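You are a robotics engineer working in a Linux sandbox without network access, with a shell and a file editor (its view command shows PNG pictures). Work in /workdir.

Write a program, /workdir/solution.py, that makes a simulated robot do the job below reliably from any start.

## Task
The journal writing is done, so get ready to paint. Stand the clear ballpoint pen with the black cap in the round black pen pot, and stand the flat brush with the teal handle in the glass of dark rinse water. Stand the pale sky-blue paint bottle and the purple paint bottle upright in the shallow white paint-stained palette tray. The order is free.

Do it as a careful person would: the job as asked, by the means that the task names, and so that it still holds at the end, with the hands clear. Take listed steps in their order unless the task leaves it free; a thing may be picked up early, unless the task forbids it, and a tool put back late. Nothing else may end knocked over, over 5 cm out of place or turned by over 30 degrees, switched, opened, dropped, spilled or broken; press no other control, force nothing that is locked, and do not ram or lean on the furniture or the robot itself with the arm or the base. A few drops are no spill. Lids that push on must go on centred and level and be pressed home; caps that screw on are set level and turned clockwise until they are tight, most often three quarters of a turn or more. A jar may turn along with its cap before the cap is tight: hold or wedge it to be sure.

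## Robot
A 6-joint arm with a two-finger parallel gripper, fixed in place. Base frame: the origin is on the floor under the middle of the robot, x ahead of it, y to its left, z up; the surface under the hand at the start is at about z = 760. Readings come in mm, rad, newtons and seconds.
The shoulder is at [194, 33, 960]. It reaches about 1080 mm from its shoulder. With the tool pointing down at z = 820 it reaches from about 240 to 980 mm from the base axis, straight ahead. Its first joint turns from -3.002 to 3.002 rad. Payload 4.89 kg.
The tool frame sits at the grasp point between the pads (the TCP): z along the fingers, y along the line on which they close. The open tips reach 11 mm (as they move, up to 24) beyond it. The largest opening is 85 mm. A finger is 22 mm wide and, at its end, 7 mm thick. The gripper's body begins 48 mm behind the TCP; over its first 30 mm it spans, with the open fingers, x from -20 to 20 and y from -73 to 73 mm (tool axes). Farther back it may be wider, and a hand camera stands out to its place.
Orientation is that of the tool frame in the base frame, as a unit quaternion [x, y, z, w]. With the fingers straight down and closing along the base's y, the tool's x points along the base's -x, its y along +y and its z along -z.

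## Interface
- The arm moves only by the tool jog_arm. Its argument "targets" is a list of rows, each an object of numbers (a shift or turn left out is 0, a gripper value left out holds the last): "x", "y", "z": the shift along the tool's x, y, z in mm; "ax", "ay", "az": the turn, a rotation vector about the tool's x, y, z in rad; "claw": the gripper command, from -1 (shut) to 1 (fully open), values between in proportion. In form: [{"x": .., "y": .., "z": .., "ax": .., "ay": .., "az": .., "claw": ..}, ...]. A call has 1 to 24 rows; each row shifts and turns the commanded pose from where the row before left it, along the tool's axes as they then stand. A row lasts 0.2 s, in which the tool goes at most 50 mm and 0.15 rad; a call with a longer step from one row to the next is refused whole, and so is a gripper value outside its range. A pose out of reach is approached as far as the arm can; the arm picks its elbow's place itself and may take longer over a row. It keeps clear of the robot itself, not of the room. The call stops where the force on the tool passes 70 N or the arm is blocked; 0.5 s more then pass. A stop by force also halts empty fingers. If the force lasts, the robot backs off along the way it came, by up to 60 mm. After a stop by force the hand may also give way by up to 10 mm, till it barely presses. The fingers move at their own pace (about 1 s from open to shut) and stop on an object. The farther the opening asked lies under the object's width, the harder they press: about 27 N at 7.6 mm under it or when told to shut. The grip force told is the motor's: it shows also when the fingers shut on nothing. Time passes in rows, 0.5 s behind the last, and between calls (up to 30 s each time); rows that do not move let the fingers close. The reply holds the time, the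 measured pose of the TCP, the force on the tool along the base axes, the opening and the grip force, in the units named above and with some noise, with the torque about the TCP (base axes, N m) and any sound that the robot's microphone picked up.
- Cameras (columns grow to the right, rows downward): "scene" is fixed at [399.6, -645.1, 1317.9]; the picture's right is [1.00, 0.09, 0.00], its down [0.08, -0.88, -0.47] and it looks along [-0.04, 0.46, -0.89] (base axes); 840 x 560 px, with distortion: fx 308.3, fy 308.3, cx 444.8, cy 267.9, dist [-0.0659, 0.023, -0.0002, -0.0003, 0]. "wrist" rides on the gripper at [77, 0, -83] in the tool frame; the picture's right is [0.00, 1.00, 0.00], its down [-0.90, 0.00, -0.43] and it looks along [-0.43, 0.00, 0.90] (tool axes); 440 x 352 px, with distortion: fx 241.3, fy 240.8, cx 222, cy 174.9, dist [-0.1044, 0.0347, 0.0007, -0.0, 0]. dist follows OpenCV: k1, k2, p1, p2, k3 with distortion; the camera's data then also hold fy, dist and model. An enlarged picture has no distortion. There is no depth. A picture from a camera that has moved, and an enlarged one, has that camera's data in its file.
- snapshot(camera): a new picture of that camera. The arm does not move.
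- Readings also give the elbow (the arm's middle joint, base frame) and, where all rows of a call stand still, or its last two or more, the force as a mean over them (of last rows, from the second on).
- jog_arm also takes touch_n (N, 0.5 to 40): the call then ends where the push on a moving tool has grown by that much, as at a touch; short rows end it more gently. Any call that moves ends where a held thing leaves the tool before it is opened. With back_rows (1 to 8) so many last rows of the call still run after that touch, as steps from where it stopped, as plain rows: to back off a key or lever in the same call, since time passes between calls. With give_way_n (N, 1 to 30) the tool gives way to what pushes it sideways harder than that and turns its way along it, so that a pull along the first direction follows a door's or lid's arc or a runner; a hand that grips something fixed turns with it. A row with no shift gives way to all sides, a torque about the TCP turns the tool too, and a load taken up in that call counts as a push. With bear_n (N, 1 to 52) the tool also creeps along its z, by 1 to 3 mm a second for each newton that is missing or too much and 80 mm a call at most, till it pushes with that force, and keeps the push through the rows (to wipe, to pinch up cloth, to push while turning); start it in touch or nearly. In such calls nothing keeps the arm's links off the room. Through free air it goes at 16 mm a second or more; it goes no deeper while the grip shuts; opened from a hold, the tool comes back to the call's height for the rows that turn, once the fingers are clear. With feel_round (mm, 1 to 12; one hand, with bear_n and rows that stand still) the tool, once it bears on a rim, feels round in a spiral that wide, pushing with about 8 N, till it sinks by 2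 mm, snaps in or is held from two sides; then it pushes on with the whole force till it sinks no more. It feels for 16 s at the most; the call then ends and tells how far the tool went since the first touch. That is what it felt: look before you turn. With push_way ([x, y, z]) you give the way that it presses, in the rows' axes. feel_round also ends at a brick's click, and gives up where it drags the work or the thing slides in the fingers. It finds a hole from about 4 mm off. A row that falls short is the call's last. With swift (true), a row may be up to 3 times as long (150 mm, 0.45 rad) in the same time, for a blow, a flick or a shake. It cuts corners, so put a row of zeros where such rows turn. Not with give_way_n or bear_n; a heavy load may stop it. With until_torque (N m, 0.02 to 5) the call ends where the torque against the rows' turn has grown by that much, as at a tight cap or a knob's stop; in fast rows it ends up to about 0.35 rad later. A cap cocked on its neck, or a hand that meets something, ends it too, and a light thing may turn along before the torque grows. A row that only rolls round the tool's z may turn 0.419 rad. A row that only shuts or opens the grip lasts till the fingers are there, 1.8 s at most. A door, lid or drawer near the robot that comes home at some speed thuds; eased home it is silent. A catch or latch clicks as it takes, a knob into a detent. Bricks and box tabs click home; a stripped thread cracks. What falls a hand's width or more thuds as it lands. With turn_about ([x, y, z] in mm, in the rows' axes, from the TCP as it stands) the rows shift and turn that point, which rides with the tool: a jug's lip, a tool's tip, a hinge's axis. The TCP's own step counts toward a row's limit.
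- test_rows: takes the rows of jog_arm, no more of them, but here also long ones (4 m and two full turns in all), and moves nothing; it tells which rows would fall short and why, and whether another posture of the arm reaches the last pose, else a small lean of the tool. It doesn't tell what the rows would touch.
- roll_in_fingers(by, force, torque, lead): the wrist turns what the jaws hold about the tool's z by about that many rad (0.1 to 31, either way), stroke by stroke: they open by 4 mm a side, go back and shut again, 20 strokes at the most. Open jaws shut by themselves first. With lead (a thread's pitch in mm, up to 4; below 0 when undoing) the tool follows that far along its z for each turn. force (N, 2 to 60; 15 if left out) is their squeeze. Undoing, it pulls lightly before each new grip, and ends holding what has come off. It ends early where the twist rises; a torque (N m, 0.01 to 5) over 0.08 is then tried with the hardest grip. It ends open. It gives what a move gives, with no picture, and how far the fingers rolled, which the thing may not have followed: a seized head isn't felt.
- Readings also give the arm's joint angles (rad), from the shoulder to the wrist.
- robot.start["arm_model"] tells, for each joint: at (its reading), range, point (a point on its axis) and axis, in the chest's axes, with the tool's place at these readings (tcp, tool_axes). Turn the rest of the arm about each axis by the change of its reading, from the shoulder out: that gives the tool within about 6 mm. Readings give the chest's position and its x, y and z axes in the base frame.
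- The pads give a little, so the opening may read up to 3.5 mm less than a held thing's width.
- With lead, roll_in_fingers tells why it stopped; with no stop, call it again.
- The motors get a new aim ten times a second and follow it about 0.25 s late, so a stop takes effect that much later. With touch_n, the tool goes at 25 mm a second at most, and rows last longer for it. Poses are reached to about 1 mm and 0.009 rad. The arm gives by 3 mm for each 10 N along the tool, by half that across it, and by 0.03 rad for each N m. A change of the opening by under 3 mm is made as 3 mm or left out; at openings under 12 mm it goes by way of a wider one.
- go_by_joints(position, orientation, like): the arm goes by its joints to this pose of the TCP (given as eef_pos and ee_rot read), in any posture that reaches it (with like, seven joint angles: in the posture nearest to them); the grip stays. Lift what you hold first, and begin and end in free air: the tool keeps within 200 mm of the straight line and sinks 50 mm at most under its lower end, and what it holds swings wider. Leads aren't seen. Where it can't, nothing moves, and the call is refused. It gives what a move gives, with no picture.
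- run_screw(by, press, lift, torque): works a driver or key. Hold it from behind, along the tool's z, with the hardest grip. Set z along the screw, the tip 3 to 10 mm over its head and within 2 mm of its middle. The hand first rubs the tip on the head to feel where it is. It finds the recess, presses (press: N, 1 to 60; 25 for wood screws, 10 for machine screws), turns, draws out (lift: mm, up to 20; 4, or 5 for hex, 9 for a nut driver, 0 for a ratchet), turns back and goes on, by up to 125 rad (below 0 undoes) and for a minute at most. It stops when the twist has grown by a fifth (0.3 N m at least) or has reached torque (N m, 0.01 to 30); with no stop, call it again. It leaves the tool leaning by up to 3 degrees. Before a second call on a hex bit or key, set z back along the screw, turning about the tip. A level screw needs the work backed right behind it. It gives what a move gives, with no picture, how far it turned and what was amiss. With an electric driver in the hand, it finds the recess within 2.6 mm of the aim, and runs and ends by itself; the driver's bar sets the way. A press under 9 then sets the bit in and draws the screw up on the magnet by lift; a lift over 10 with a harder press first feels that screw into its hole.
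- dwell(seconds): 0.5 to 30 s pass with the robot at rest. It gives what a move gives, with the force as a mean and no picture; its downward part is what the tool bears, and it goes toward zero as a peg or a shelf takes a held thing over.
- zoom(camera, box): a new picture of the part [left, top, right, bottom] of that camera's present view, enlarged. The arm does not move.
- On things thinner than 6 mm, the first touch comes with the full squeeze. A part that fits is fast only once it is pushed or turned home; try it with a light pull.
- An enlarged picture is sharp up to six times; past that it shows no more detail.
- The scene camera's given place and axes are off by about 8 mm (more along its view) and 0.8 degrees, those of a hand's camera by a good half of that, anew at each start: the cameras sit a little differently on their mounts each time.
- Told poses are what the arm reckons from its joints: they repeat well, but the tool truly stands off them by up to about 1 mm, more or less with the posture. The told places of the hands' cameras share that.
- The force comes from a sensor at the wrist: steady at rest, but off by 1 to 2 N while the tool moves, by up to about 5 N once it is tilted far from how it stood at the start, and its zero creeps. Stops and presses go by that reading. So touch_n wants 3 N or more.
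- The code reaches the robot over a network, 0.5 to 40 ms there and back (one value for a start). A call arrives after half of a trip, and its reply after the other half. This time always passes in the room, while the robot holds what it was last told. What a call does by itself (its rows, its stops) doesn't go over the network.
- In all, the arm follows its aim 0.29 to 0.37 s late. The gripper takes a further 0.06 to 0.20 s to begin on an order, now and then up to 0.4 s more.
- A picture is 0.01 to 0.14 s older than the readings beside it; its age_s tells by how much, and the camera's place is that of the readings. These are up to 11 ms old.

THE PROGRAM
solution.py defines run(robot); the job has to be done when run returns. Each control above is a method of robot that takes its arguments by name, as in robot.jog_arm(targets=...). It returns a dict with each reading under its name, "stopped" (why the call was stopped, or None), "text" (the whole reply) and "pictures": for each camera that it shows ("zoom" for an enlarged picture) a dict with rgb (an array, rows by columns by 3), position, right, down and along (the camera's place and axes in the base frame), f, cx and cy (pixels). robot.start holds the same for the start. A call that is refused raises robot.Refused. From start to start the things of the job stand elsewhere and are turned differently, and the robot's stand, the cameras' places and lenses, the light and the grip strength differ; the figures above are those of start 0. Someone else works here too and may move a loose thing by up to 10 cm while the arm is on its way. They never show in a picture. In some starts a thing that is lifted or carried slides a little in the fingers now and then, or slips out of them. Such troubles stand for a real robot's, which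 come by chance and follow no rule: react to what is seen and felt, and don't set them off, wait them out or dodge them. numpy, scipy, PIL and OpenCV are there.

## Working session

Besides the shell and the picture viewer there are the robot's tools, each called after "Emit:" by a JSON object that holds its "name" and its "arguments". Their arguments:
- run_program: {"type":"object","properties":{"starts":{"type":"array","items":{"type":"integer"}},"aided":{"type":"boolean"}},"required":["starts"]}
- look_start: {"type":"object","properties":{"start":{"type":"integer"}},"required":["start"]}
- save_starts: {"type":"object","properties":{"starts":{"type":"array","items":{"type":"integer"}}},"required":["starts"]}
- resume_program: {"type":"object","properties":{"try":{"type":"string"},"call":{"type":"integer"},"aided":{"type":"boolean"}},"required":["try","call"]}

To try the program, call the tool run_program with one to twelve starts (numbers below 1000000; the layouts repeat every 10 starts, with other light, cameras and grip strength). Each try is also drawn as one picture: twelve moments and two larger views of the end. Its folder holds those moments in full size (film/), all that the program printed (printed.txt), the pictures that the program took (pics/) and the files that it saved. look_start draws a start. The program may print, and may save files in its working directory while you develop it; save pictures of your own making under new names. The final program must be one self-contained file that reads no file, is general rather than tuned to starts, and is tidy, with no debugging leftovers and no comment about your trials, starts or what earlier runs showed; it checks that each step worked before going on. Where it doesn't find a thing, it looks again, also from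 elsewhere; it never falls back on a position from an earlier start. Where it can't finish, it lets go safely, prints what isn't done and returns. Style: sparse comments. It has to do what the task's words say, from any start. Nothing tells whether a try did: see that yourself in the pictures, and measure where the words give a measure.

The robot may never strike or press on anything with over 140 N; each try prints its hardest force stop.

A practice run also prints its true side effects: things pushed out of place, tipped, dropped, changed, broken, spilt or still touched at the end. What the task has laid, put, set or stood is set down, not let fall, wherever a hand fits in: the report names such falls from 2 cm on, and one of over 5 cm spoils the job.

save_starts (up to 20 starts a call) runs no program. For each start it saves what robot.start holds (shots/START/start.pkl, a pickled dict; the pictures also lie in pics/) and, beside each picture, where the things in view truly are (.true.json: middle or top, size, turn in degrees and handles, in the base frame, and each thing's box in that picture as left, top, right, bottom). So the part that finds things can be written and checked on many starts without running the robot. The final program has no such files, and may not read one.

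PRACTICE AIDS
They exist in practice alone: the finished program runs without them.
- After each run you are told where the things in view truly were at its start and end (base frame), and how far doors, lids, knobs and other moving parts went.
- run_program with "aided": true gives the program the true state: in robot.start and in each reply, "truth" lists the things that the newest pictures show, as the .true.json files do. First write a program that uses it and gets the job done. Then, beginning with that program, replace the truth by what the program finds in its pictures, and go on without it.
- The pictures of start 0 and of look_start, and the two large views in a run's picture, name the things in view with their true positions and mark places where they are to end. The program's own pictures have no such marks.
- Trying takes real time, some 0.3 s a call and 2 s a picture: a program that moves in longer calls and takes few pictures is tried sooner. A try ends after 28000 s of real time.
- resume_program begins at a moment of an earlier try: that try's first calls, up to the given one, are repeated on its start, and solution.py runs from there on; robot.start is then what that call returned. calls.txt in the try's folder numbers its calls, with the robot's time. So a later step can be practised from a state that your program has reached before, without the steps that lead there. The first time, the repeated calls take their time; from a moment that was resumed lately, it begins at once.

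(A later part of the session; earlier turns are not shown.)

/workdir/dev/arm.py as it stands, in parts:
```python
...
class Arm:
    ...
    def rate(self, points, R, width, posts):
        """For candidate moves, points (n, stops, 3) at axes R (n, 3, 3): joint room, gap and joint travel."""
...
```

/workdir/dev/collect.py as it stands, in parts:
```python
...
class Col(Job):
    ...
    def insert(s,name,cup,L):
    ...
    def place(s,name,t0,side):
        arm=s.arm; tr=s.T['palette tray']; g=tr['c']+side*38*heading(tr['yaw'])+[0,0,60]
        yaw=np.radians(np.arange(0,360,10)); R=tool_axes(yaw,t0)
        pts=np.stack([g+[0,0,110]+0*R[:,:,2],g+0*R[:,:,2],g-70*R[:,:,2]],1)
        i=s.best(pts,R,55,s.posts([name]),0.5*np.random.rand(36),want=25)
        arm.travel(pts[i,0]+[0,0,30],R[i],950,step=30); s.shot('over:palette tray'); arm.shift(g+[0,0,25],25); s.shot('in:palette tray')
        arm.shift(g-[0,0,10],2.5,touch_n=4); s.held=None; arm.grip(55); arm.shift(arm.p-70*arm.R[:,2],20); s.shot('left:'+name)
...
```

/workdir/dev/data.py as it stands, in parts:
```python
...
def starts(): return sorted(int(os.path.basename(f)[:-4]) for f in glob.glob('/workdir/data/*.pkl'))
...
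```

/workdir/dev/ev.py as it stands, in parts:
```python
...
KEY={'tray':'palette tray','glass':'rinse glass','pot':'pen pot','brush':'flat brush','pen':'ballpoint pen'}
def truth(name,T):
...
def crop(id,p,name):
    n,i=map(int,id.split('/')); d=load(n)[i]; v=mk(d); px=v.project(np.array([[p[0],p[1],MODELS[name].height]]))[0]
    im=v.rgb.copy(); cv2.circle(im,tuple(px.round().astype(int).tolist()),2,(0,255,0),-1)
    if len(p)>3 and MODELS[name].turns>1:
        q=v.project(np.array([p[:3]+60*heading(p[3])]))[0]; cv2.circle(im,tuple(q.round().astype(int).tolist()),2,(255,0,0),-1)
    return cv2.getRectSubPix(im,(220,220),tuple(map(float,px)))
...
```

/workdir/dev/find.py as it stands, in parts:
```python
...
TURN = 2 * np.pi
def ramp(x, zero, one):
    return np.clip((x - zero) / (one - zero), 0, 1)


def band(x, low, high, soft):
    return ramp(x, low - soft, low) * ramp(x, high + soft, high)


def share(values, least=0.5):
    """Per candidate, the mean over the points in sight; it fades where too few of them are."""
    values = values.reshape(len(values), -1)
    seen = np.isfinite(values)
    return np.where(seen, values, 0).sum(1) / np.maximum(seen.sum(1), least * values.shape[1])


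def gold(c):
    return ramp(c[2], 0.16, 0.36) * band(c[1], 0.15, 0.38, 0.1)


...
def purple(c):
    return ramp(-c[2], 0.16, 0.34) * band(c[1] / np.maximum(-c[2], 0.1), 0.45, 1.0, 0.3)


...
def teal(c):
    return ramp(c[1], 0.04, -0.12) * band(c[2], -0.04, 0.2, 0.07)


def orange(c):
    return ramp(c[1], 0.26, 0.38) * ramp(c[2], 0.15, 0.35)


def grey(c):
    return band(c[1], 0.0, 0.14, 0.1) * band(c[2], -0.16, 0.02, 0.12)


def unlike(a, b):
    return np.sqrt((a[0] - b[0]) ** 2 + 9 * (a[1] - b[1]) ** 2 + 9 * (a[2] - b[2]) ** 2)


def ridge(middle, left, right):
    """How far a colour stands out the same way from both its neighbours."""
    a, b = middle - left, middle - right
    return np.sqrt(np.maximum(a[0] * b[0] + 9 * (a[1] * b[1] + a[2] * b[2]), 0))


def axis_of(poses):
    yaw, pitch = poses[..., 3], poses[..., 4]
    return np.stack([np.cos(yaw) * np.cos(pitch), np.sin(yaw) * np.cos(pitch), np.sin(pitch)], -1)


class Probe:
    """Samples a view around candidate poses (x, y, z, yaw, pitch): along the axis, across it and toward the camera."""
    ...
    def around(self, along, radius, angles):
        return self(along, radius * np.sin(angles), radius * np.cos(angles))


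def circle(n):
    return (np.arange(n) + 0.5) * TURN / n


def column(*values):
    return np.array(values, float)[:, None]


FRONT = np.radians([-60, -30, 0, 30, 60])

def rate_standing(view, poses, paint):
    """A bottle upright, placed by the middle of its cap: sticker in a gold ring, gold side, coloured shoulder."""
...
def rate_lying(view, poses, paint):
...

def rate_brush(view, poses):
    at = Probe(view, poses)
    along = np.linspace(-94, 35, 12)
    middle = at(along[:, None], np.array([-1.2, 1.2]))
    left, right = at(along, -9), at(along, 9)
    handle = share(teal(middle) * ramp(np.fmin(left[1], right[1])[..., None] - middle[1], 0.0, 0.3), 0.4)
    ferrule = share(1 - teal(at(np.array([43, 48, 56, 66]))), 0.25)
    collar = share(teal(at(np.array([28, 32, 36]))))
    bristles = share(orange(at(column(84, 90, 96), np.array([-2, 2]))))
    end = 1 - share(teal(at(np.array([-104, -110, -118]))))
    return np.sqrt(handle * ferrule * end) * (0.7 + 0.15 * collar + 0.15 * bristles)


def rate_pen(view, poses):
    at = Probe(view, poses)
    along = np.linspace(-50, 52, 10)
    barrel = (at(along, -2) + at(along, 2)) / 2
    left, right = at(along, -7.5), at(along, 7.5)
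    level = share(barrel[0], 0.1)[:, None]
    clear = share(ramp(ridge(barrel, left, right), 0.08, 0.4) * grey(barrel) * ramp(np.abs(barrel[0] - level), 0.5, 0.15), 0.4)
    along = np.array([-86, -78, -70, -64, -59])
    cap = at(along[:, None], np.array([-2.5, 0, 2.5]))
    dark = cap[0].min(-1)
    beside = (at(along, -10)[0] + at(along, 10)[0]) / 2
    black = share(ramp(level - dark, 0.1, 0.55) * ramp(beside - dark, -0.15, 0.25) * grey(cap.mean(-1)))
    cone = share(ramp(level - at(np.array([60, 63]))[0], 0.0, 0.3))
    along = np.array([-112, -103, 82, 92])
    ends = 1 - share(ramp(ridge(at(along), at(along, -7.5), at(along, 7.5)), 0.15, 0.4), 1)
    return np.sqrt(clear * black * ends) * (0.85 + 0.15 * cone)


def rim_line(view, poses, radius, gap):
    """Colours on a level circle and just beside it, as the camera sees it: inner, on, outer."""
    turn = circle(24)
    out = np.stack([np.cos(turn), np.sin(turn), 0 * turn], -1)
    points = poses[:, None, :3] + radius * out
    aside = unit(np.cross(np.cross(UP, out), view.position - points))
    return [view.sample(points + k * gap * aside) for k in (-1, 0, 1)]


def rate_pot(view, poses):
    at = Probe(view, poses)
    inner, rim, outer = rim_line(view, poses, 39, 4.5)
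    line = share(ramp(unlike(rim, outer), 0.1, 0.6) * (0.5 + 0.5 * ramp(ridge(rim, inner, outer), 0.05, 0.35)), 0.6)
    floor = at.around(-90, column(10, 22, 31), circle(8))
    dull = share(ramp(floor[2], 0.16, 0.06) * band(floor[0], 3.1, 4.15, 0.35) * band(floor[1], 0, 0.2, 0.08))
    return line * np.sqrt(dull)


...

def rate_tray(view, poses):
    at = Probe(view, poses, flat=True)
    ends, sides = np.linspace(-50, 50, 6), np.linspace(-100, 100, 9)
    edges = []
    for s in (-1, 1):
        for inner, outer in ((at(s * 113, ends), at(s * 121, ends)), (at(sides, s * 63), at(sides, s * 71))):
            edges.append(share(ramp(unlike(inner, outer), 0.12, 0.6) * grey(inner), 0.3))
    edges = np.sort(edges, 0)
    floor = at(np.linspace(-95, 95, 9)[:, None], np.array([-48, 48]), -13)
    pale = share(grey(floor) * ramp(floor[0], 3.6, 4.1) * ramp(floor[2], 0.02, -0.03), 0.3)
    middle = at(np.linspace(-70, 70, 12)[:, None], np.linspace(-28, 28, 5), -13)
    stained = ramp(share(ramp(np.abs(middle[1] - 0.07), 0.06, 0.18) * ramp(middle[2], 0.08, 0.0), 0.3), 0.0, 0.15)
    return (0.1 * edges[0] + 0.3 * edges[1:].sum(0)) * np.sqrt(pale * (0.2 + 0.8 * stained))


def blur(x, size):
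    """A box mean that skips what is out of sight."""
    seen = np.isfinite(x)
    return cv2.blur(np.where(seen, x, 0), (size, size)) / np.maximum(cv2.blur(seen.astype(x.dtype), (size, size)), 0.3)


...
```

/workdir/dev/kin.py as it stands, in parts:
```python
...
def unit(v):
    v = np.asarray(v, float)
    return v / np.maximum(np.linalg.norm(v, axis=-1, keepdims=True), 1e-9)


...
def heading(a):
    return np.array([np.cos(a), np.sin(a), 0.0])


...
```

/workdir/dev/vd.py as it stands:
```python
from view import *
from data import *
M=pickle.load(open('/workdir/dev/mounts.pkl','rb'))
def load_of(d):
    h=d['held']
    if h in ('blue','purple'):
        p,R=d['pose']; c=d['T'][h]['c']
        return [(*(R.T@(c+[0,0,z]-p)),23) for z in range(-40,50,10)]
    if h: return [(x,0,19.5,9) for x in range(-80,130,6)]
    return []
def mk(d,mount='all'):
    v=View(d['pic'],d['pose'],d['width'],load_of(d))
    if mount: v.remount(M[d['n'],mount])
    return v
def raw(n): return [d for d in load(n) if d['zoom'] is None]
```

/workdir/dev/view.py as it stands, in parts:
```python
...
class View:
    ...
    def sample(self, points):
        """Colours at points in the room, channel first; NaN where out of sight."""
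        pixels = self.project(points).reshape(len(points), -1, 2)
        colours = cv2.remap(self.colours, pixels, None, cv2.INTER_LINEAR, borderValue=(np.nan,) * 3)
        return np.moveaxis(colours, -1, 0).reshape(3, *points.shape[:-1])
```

View /tmp/m.png

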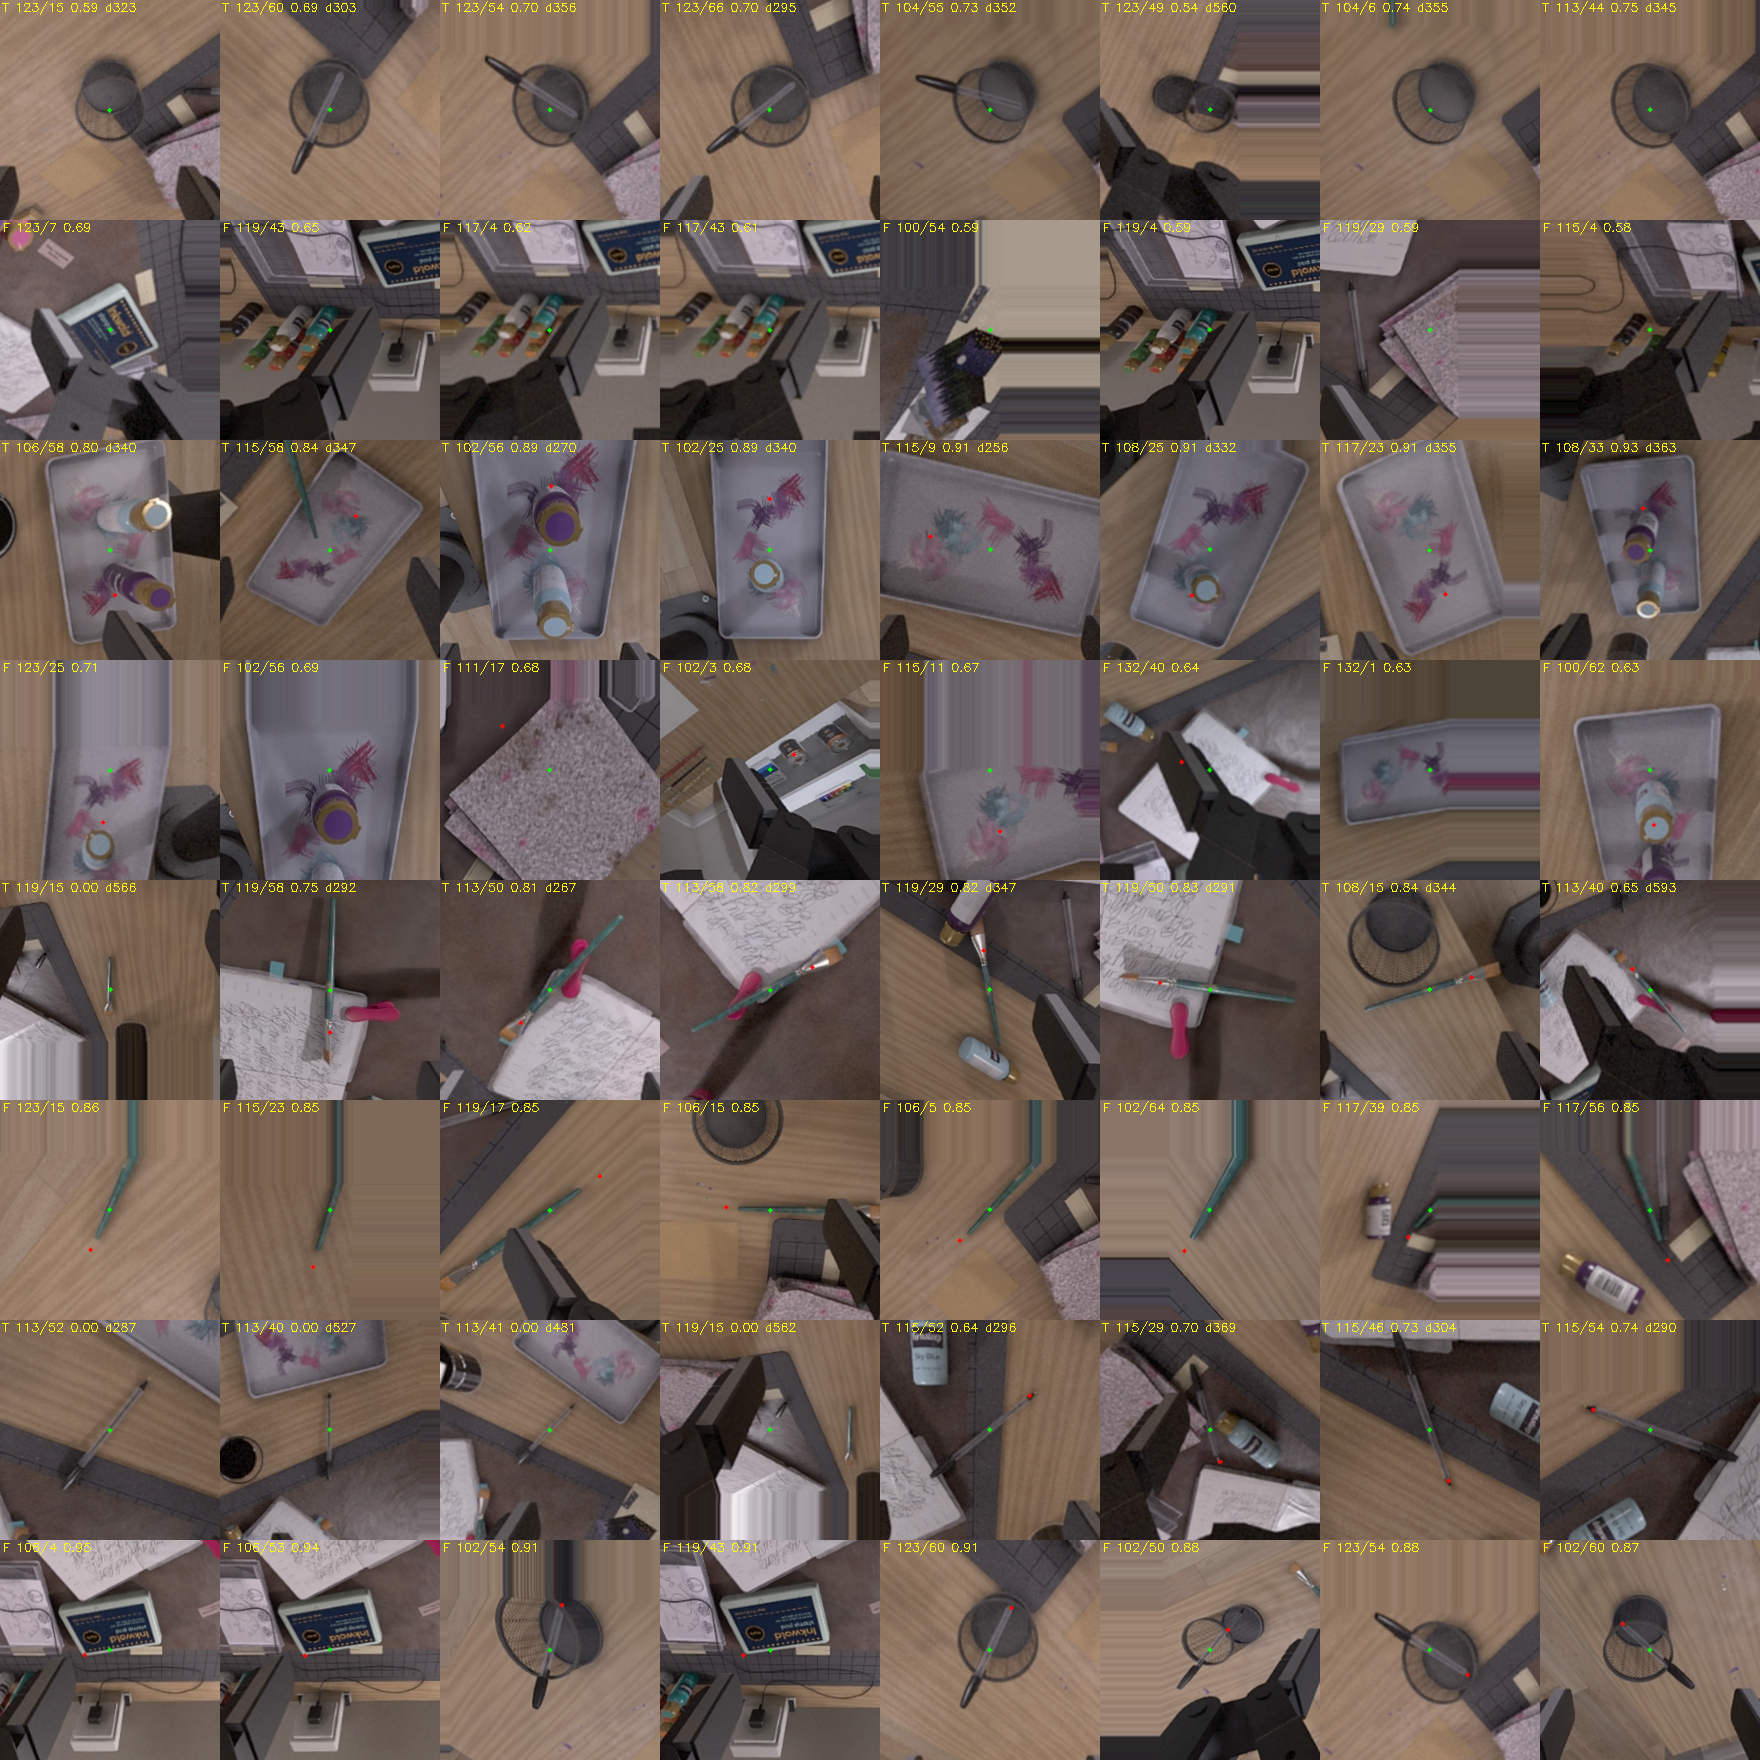

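```bash
cd /workdir/dev; python3 - <<'E'
s=open('find.py').read()
a=s.index('def rate_brush'); b=s.index('def rim_line')
s=s[:a]+'''def rate_brush(view, poses):
    at = Probe(view, poses)
    along = np.linspace(-94, 35, 12)
    middle = at(along[:, None], np.array([-1.2, 1.2]))
    redder = np.fmin(at(along, -9)[1], at(along, 9)[1])[..., None] - middle[1]
    handle = share(teal(middle) * ramp(redder, 0.0, 0.3))
    collar = share(teal(at(np.array([28, 32, 36]))))
    metal = at(np.array([43, 48, 56, 66]))
    ferrule = share((1 - teal(metal)) * ramp(metal[2], 0.25, 0.12))
    bristles = share(orange(at(column(84, 90, 96), np.array([-2, 2]))))
    end = 1 - share(teal(at(np.array([-104, -110, -118]))))
    return np.sqrt(handle * ferrule * end) * (0.65 + 0.15 * collar + 0.2 * bristles)


def rate_pen(view, poses):
    at = Probe(view, poses)
    along = np.linspace(-50, 52, 10)
    barrel = (at(along, -2) + at(along, 2)) / 2
    left, right = at(along, -11), at(along, 11)
    level = share(barrel[0], 0.1)[:, None]
    line = np.minimum(ridge(barrel, at(along, -7), at(along, 7)), ridge(barrel, left, right))
    even = ramp(np.abs(barrel[0] - level), 0.6, 0.2) * ramp(unlike(left, right), 1.0, 0.4) * band(level, 3.6, 4.6, 0.3)
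    clear = share(ramp(line, 0.08, 0.35) * grey(barrel) * even)
    along = np.array([-86, -78, -70, -64, -59])
    cap = at(along[:, None], np.array([-3.5, -1.2, 1.2, 3.5]))
    dark = cap[0].min(-1)
    beside = (at(along, -10)[0] + at(along, 10)[0]) / 2
    black = share(ramp(level - dark, 0.1, 0.55) * ramp(beside - dark, -0.15, 0.25) * grey(cap.mean(-1)))
    joint = share(ramp(at(np.array([-53.5, 54]))[0] - at(np.array([-58.5, 60]))[0], 0.0, 0.45))
    along = np.array([-112, -103, 82, 92])
    ends = 1 - share(ramp(ridge(at(along), at(along, -7.5), at(along, 7.5)), 0.15, 0.4), 1)
    return np.sqrt(clear * black * ends) * (0.75 + 0.25 * joint)


'''+s[b:]
a=s.index('def rate_pot'); b=s.index('def rate_tray')
s=s[:a]+'''def dull(c):
    return ramp(c[2], 0.16, 0.06) * band(c[0], 3.1, 4.15, 0.35) * band(c[1], 0, 0.2, 0.08)


def stained(c):
    return ramp(np.abs(c[1] - 0.07), 0.06, 0.18) * ramp(c[2], 0.08, 0.0)


def rate_pot(view, poses):
    at = Probe(view, poses)
    inner, rim, outer = rim_line(view, poses, 39, 4.5)
    line = ramp(unlike(rim, outer), 0.08, 0.5) * (0.4 + 0.6 * ramp(ridge(rim, inner, outer), 0.05, 0.3))
    line = share(line * ramp(rim[0], 4.6, 4.2) * band(rim[1], 0, 0.25, 0.1), 0.7)
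    floor = at.around(-90, column(10, 22, 31), circle(8))
    even = ramp(np.abs(floor[0] - share(floor[0], 0.1)[:, None, None]), 0.6, 0.25)
    return line * np.sqrt(share(dull(floor) * even))


def rate_glass(view, poses):
    at = Probe(view, poses)
    water = at.around(-30, column(10, 22, 30), circle(12))[0]
    shore = at.around(-30, 36, circle(12))[0]
    black = share(np.maximum(ramp(water, 3.3, 2.8), 0.6 * ramp(water, 4.7, 5.0)), 0.7)
    edge = share(ramp(shore - water[:, -1], 0.15, 0.8), 0.7)
    inner, rim, outer = rim_line(view, poses, 37.5, 3.5)
    line = share(ramp(unlike(rim, outer), 0.05, 0.5), 0.7)
    return black * np.sqrt(edge * line)


'''+s[b:]
s=s.replace('''    middle = at(np.linspace(-70, 70, 12)[:, None], np.linspace(-28, 28, 5), -13)
    stained = ramp(share(ramp(np.abs(middle[1] - 0.07), 0.06, 0.18) * ramp(middle[2], 0.08, 0.0), 0.3), 0.0, 0.15)
    return (0.1 * edges[0] + 0.3 * edges[1:].sum(0)) * np.sqrt(pale * (0.2 + 0.8 * stained))
''','''    stains = share(stained(at(np.linspace(-70, 70, 12)[:, None], np.linspace(-28, 28, 5), -13)), 0.3)
    return (0.1 * edges[0] + 0.3 * edges[1:].sum(0)) * np.sqrt(pale * ramp(stains, -0.04, 0.15))
''')
a=s.index('def blur')
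s=s[:a]+'''def blur(x, along, across=None):
    return cv2.blur(np.nan_to_num(x), (across or along, along))


def flanks(c, cells):
    return np.roll(c, cells, -1), np.roll(c, -cells, -1)


class Model:
    """How to find one kind of thing: a quick hint over a plane through one of its parts, then a rating of poses."""

    def __init__(self, rate, height, hint, step, seeds, turns=0, part=0.0):
        self.rate, self.height, self.hint, self.step = rate, DESK + height, hint, step
        self.seeds, self.turns, self.part = seeds, turns, part

    def guesses(self, view, middle, reach):
        span = np.arange(-reach, reach + 1, self.step, dtype=np.float32)
        poses, hints = [], []
        for yaw in circle(self.turns or 1) / 2:
            plane = np.r_[middle[:2], self.height] + span[:, None, None] * heading(yaw) + span[:, None] * heading(yaw + TURN / 4)
            hint = np.nan_to_num(self.hint(view.sample(plane if self.turns else plane + self.part * UP))).ravel()
            hint[(span[:, None] ** 2 + span ** 2).ravel() > reach ** 2] = 0
            keep = np.flatnonzero(hint > 0.15)
            for angles in [(yaw, 0), (yaw + np.pi, 0)] if self.turns else [(0, TURN / 4)]:
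                poses.append(np.c_[plane.reshape(-1, 3)[keep], np.tile(angles, (len(keep), 1))])
                hints.append(hint[keep])
        poses = np.concatenate(poses)[np.argsort(-np.concatenate(hints))[:self.seeds]]
        poses[:, :2] -= self.part * axis_of(poses)[:, :2]
        return poses

    def search(self, view, middle, reach, most=1):
        """The best distinct (score, pose) within reach of a place."""
        poses = self.guesses(view, middle, reach)
        scores = self.rate(view, poses) if len(poses) else []
        found = []
        while len(found) < most + 2 and len(poses) and scores.max() > 0.1:
            start = poses[scores.argmax()]
            found.append(self.refine(view, start))
            apart = np.linalg.norm(poses[:, :2] - start[:2], axis=1) > 25
            poses, scores = poses[apart], scores[apart]
        return sorted(found, key=lambda f: -f[0])[:most]

    def refine(self, view, pose):
        spread = np.array([2.5 * self.step, self.step, 3 / self.turns] if self.turns else [self.step, self.step, 0])
        for draw in np.random.default_rng(0).normal(size=(7, 150, 3)):
            u = heading(pose[3])
            steps = np.r_[draw, -draw] * spread
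            poses = pose + steps @ [[u[0], u[1], 0, 0, 0], [-u[1], u[0], 0, 0, 0], [0, 0, 0, 1, 0]]
            scores = self.rate(view, poses)
            elite = np.argsort(-scores)[:30]
            pose = poses[elite].mean(0)
            spread = 0.3 * spread + 0.8 * steps[elite].std(0)
        return float(scores[elite].mean()), pose


def bottle_models(paint):
    standing = Model(lambda view, poses: rate_standing(view, poses, paint), 91.5,
                     lambda c: np.sqrt((blur(gold(c), 9) + 0.1) * ramp(blur(paint(c), 13), 0, 0.15)), 3, 3000)
    lying = Model(lambda view, poses: rate_lying(view, poses, paint), 20,
                  lambda c: np.sqrt(blur(paint(c), 3, 5) * blur(ramp(c[2], 0.25, 0.4), 11, 5)), 4, 6000, 18, 27)
    return [standing, lying]


PAINTS = {'blue': sky_blue, 'purple': purple, 'pink': pink}
MODELS = {
    'tray': Model(rate_tray, 17, lambda c: blur(grey(c) * ramp(c[0], 3.6, 4.1) + stained(c), 33, 19)
                  * ramp(blur(stained(c), 21, 9), 0, 0.15), 7, 8000, 30),
    'glass': Model(rate_glass, 80, lambda c: blur(ramp(c[0], 3.3, 2.8), 13), 4, 5000, part=-30),
    'pot': Model(rate_pot, 97, lambda c: blur(dull(c), 15) - 0.3, 3, 15000, part=-90),
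    'brush': Model(rate_brush, 6, lambda c: blur(teal(c) * ramp(np.fmin(*flanks(c[1], 3)) - c[1], 0, 0.3), 41, 1), 3, 2000, 45, -30),
    'pen': Model(rate_pen, 8, lambda c: blur(grey(c) * ramp(ridge(c, *flanks(c, 3)), 0.08, 0.35), 37, 1), 3, 12000, 60),
    **{name: bottle_models(paint)[0] for name, paint in PAINTS.items()},
    **{'lying ' + name: bottle_models(paint)[1] for name, paint in PAINTS.items()},
}
'''
open('find.py','w').write(s)
E
sed -i 's/MODELS\[name\].turns>1/MODELS[name].turns>0/' ev.py
export OMP_NUM_THREADS=1 OPENBLAS_NUM_THREADS=1; time python3 ev.py "pen,pot,lying blue,lying purple" survey,look
```

```text
== pen 348 views, mean time 0.56
  near 42 scores [0.52 0.65 0.82 0.98 1.  ] err [ 0.7  2.7 10.1] [0.6 1.9 2.3] [1.9 3.3 4.1]
  far 31 scores [0.   0.51 0.74 0.94 1.  ] err [1.7 3.5 4.1] [ 1.3  4.8 10.2] [1.8 2.9 3. ]
  false [0.46 0.7  0.79 0.9 ]
== pot 348 views, mean time 0.13
  near 33 scores [0.64 0.67 0.75 0.81 1.  ] err [1.1 2.5 3.2] [1.1 2.5 3.7] [0. 0. 0.]
  far 11 scores [0.59 0.64 0.71 0.74 0.89] err [0.8 3.9 4.6] [3.8 5.3 5.4] [0. 0. 0.]
  false [0.33 0.41 0.45 0.49]
== lying blue 348 views, mean time 0.08
  near 29 scores [0.71 0.75 0.82 0.9  1.  ] err [0.5 4.9 6.3] [0.7 3.3 4. ] [1.  3.3 5.7]
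  far 9 scores [0.63 0.64 0.67 0.81 0.91] err [1.7 6.  6.2] [1.  1.9 1.9] [2.6 6.5 7.6]
  false [0.   0.33 0.43 1.  ]
== lying purple 348 views, mean time 0.08
  near 28 scores [0.52 0.52 0.56 0.69 0.87] err [0.9 3.7 8.6] [2.3 5.3 6.3] [ 1.3  5.4 10. ]
  far 9 scores [0.   0.16 0.44 0.55 0.69] err [1.4 3.  3.4] [2.1 3.1 3.2] [3.3 7.1 7.7]
  false [0.   0.35 0.5  0.74]
real	3m2.468s
user	5m41.954s
sys	0m2.915s
```

View /tmp/m.png

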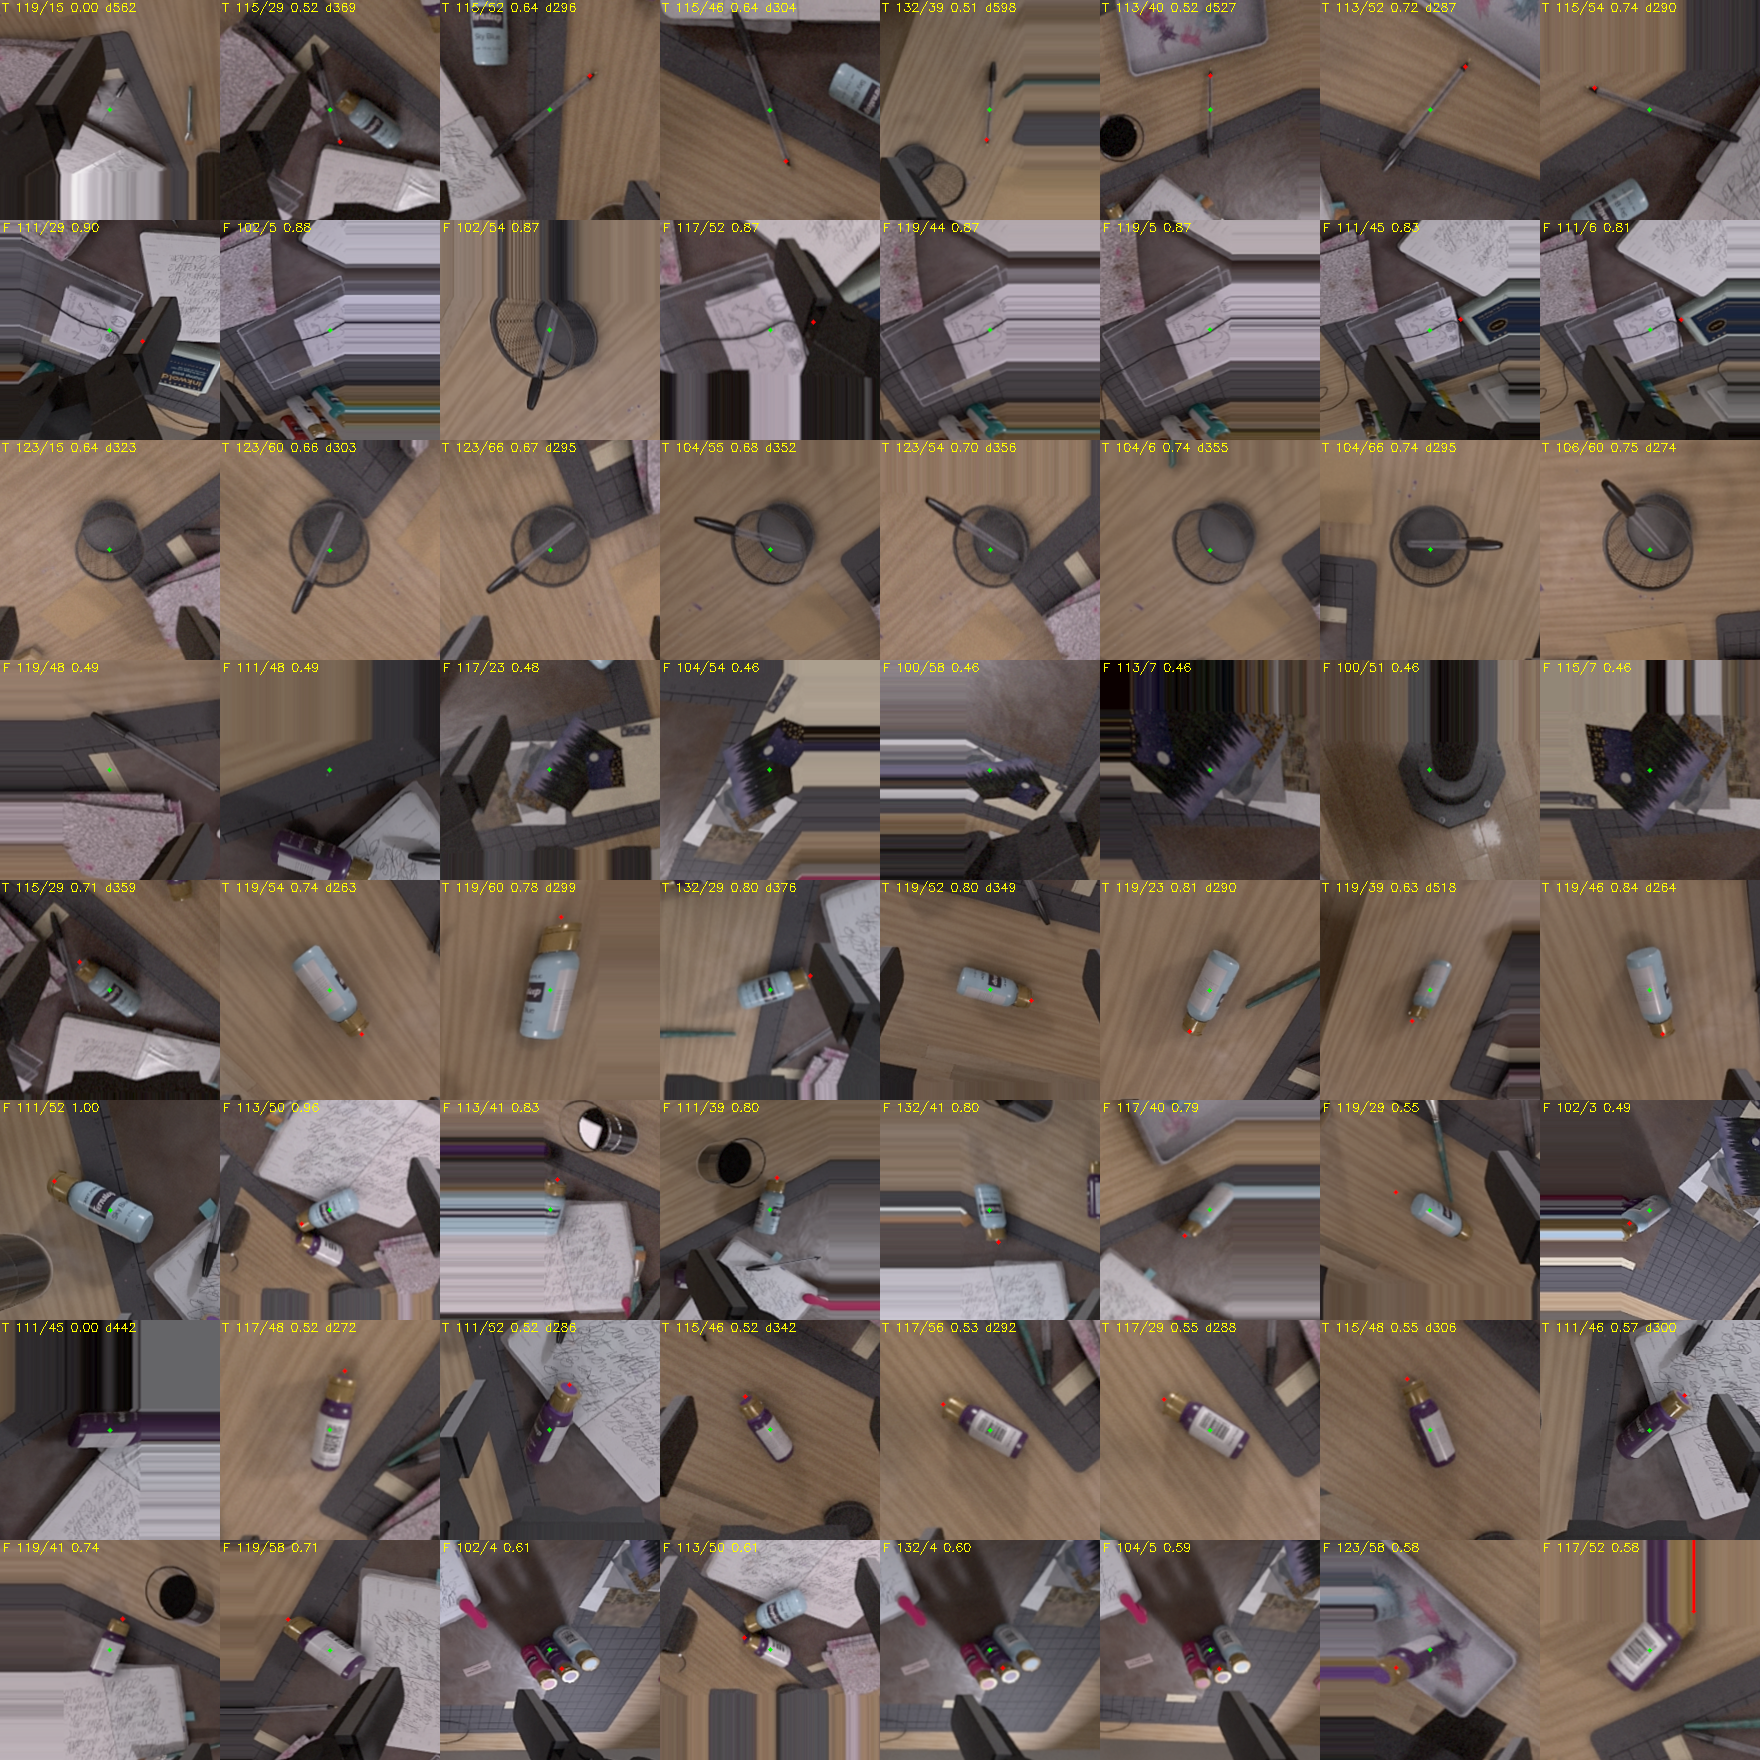

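```bash
cd /workdir/dev; cat > /tmp/c.py <<'E'
import sys,time; sys.path.insert(0,'/workdir/dev')
from ev import *
A=[];G=[]
for n in starts():
  for d in raw(n):
    if d['tag']=='look1:purple':
        tr=truth('lying purple',d['T'])
        if tr:
            v=mk(d); u=unit(d['T']['purple']['lid']-tr[0]); at=Probe(v,np.array([[*tr[0],tr[1],np.arcsin(u[2])]]))
            A.append(at.around(column(31, 27, 23,-38.5,-42), column(14.5, 16.5, 17.5,17.5,17.5), FRONT)[:,0]); G.append(at.around(column(38, 45, 52), 13.5, FRONT)[:,0])
A=np.array(A);G=np.array(G)
np.set_printoptions(precision=2,suppress=True,linewidth=200)
for k in range(3): print(np.nanmedian(A[:,k],0))
print(np.nanpercentile(A[:,1,1],[10,30,50,90]),np.nanpercentile(A[:,2,1],[10,50,70,90]),np.nanpercentile(A[:,1,1]/-A[:,2,1],[10,50,70,90]))
for k in range(3): print(np.nanmedian(G[:,k],0))
E
python3 /tmp/c.py
```

```text
[[3.77 3.78 3.66 3.44 3.38]
 [3.71 3.66 3.59 3.31 3.47]
 [3.74 3.6  3.6  3.42 3.44]
 [3.92 3.66 3.67 3.5  3.52]
 [3.96 3.7  3.7  3.54 3.62]]
[[0.34 0.42 0.46 0.5  0.39]
 [0.31 0.4  0.44 0.49 0.35]
 [0.33 0.43 0.5  0.44 0.38]
 [0.34 0.44 0.4  0.45 0.34]
 [0.27 0.39 0.36 0.39 0.27]]
[[-0.16 -0.48 -0.43 -0.54 -0.21]
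 [-0.18 -0.45 -0.52 -0.52 -0.19]
 [-0.22 -0.56 -0.56 -0.5  -0.22]
 [-0.26 -0.47 -0.4  -0.44 -0.19]
 [-0.12 -0.34 -0.35 -0.34 -0.07]]
[0.18 0.3  0.41 0.56] [-0.62 -0.38 -0.23 -0.08] [0.62 0.88 1.04 2.02]
[[3.9  4.06 4.01 3.93 3.73]
 [4.02 4.07 4.03 3.93 3.78]
 [4.01 4.14 4.13 3.99 3.85]]
[[0.27 0.27 0.27 0.28 0.31]
 [0.26 0.27 0.28 0.27 0.31]
 [0.25 0.23 0.25 0.26 0.29]]
[[0.45 0.52 0.53 0.53 0.54]
 [0.44 0.49 0.54 0.53 0.49]
 [0.37 0.36 0.43 0.45 0.44]]
```

```bash
cd /workdir/dev; python3 - <<'E'
s=open('find.py').read()
s=s.replace("FRONT = np.radians([-60, -30, 0, 30, 60])","FRONT = np.radians([-50, -25, 0, 25, 50])")
s=s.replace("ramp(-c[2], 0.16, 0.34) * band(c[1] / np.maximum(-c[2], 0.1), 0.45, 1.0, 0.3)","ramp(-c[2], 0.14, 0.3) * band(c[1] / np.maximum(-c[2], 0.1), 0.45, 1.15, 0.3)")
s=s.replace("""    line = np.minimum(ridge(barrel, at(along, -7), at(along, 7)), ridge(barrel, left, right))
""","""    near = at(along, -7), at(along, 7)
    line = np.minimum(ridge(barrel, *near), ridge(barrel, left, right))
""")
s=s.replace("""    black = share(ramp(level - dark, 0.1, 0.55) * ramp(beside - dark, -0.15, 0.25) * grey(cap.mean(-1)))
""","""    broad = ramp(level - np.sort(cap[0], -1)[..., 2], -0.1, 0.3)
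    black = share(ramp(level - dark, 0.1, 0.55) * ramp(beside - dark, -0.15, 0.25) * grey(cap.mean(-1)) * (0.4 + 0.6 * broad))
""")
s=s.replace("clear = share(ramp(line, 0.08, 0.35) * grey(barrel) * even)","clear = share(ramp(line, 0.08, 0.35) * grey(barrel) * even, 0.7)")
s=s.replace("band(level, 3.6, 4.6, 0.3)","band(level, 3.6, 4.4, 0.3)")
open('find.py','w').write(s)
E
cat > ev2.py <<'E'
from ev import *
# tracking in approach views: refine from the true pose + offset, and from a wrong place
rng=np.random.default_rng(1)
R=defaultdict(list)
INV={v:k for k,v in KEY.items()}
for n in starts():
  for d in raw(n):
    k=d['tag'].split(':')
    if k[0] not in('pre','at','over','in','left','look'): continue
    name=INV.get(k[1],k[1]); tr=truth(name,d['T'])
    if not tr: continue
    v=mk(d); m=MODELS[name]
    pose=np.array([*tr[0][:2],m.height,tr[1] or 0,0 if m.turns else np.pi/2])
    s,p=m.refine(v,pose+[*rng.uniform(-2,2,2),0,0,0])
    wrong=max(m.refine(v,pose+[*(r*heading(a))[:2],0,0,0])[0] if np.linalg.norm(m.refine(v,pose+[*(r*heading(a))[:2],0,0,0])[1][:2]-pose[:2])>15 else 0 for r,a in zip((35,50,70,90),rng.uniform(0,7,4)))
    R[name,k[0]].append((s,np.linalg.norm(p[:2]-pose[:2]),wrong,d['id']))
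for k in sorted(R):
    a=np.array([r[:3] for r in R[k]]); print(k,len(a),'score',np.percentile(a[:,0],[0,20,50,100]).round(2),'err',np.percentile(a[:,1],[50,80,100]).round(1),'wrong',np.percentile(a[:,2],[50,100]).round(2),R[k][a[:,0].argmin()][3],R[k][a[:,1].argmax()][3])
E
export OMP_NUM_THREADS=1 OPENBLAS_NUM_THREADS=1; time python3 ev2.py; python3 ev.py "pen,lying purple,purple,glass" look:,look1:
```

```text
('blue', 'at') 12 score [0.21 0.33 0.54 0.7 ] err [3.8 5.  6.6] wrong [0.16 0.46] 119/20 104/20
('blue', 'left') 6 score [0.79 0.82 0.86 0.95] err [1.2 2.3 2.3] wrong [0.15 0.34] 104/24 108/24
('blue', 'look') 12 score [0.88 0.91 0.95 1.  ] err [1.3 1.9 2. ] wrong [0.14 0.34] 104/7 100/7
('blue', 'pre') 12 score [0.76 0.84 0.96 0.99] err [1.2 2.1 3.9] wrong [0.29 0.56] 117/19 100/19
('brush', 'at') 12 score [0.75 0.76 0.83 1.  ] err [2.6 3.4 6.1] wrong [0.28 0.7 ] 100/36 111/32
('brush', 'look') 12 score [0.92 0.96 0.97 1.  ] err [2.  2.7 3.5] wrong [0.25 0.55] 108/13 102/13
('brush', 'pre') 12 score [0.89 0.96 0.98 1.  ] err [2.7 3.3 3.8] wrong [0.25 0.63] 108/35 104/35
('glass', 'in') 12 score [0.01 0.03 0.09 0.2 ] err [ 8.3 10.8 16.2] wrong [0.08 0.15] 123/40 102/40
('glass', 'left') 6 score [0.04 0.04 0.06 0.1 ] err [10.1 11.2 32.2] wrong [0.05 0.09] 123/41 104/41
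('glass', 'look') 12 score [0.98 0.99 1.   1.  ] err [0.9 1.  1.8] wrong [0.18 0.31] 106/11 100/11
('glass', 'over') 6 score [0.1  0.16 0.18 0.25] err [1.1 2.2 3.5] wrong [0.05 0.09] 106/38 100/38
('pen', 'at') 12 score [0.59 0.93 0.99 1.  ] err [3.5 4.4 6.1] wrong [0.08 0.47] 115/36 106/43
('pen', 'look') 12 score [0.94 0.99 1.   1.  ] err [1.  2.1 2.4] wrong [0.2  0.74] 106/17 115/17
('pen', 'pre') 12 score [0.73 0.98 1.   1.  ] err [0.9 1.5 2.1] wrong [0.32 0.83] 115/35 108/42
('pot', 'in') 12 score [0.   0.01 0.2  0.41] err [ 5.6 14.3 16.7] wrong [0.11 0.39] 100/46 104/46
('pot', 'left') 6 score [0.7  0.74 0.85 0.97] err [4.3 4.7 5.9] wrong [0.29 0.31] 106/48 104/48
('pot', 'look') 12 score [0.64 0.84 0.86 1.  ] err [1.5 2.7 3.8] wrong [0.16 0.32] 123/15 123/15
('pot', 'over') 6 score [0.07 0.11 0.14 0.43] err [ 6.4  7.6 10.2] wrong [0.07 0.1 ] 106/45 104/45
('purple', 'at') 12 score [0.35 0.46 0.66 0.98] err [3.3 5.1 9.7] wrong [0.43 0.7 ] 106/28 100/28
('purple', 'left') 6 score [0.82 0.86 0.92 0.98] err [2.9 3.4 4.3] wrong [0.11 0.47] 100/32 108/32
('purple', 'pre') 12 score [0.79 0.84 1.   1.  ] err [2.  2.4 3.7] wrong [0.27 0.52] 106/27 108/27
('tray', 'in') 12 score [0.66 0.85 0.89 1.  ] err [ 3.9  6.6 33.5] wrong [0.32 0.72] 100/31 100/31
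('tray', 'look') 12 score [0.9  0.98 0.99 1.  ] err [0.8 1.2 2.2] wrong [0.3  0.58] 115/9 123/9
('tray', 'over') 12 score [0.74 0.77 0.91 0.99] err [ 2.3  3.9 10.3] wrong [0.46 0.66] 104/30 102/30
== pen 180 views, mean time 0.49
  near 42 scores [0.52 0.65 0.83 0.98 1.  ] err [ 0.8  2.6 10.1] [0.7 1.9 2.3] [1.9 3.2 4.1]
  far 4 scores [0.   0.1  0.4  0.79 0.93] err [1.7 3.8 4. ] [0.6 1.7 1.8] [1.2 2.5 2.6]
  false [0.39 0.58 0.72 0.95]
== lying purple 180 views, mean time 0.07
  near 28 scores [0.53 0.61 0.67 0.79 0.98] err [0.8 3.8 8.9] [1.2 5.  6.5] [0.9 4.6 8.3]
  far 1 scores [0.59 0.59 0.59 0.59 0.59] err [4.3 4.3 4.3] [2.1 2.1 2.1] [4.8 4.8 4.8]
  false [0.   0.37 0.51 0.86]
== purple 180 views, mean time 0.03
  near 32 scores [0.83 0.87 0.91 0.94 1.  ] err [0.5 1.9 2.2] [1.2 2.5 3.3] [0. 0. 0.]
  false [0.21 0.51 0.61 0.73]
== glass 180 views, mean time 0.06
  near 31 scores [0.43 0.52 0.68 0.84 1.  ] err [0.4 2.2 4.4] [0.5 1.9 4.9] [0. 0. 0.]
  far 2 scores [0. 0. 0. 0. 0.] err
  false [0.15 0.4  0.46 0.5 ]
real	0m38.508s
user	0m38.380s
sys	0m0.120s
```

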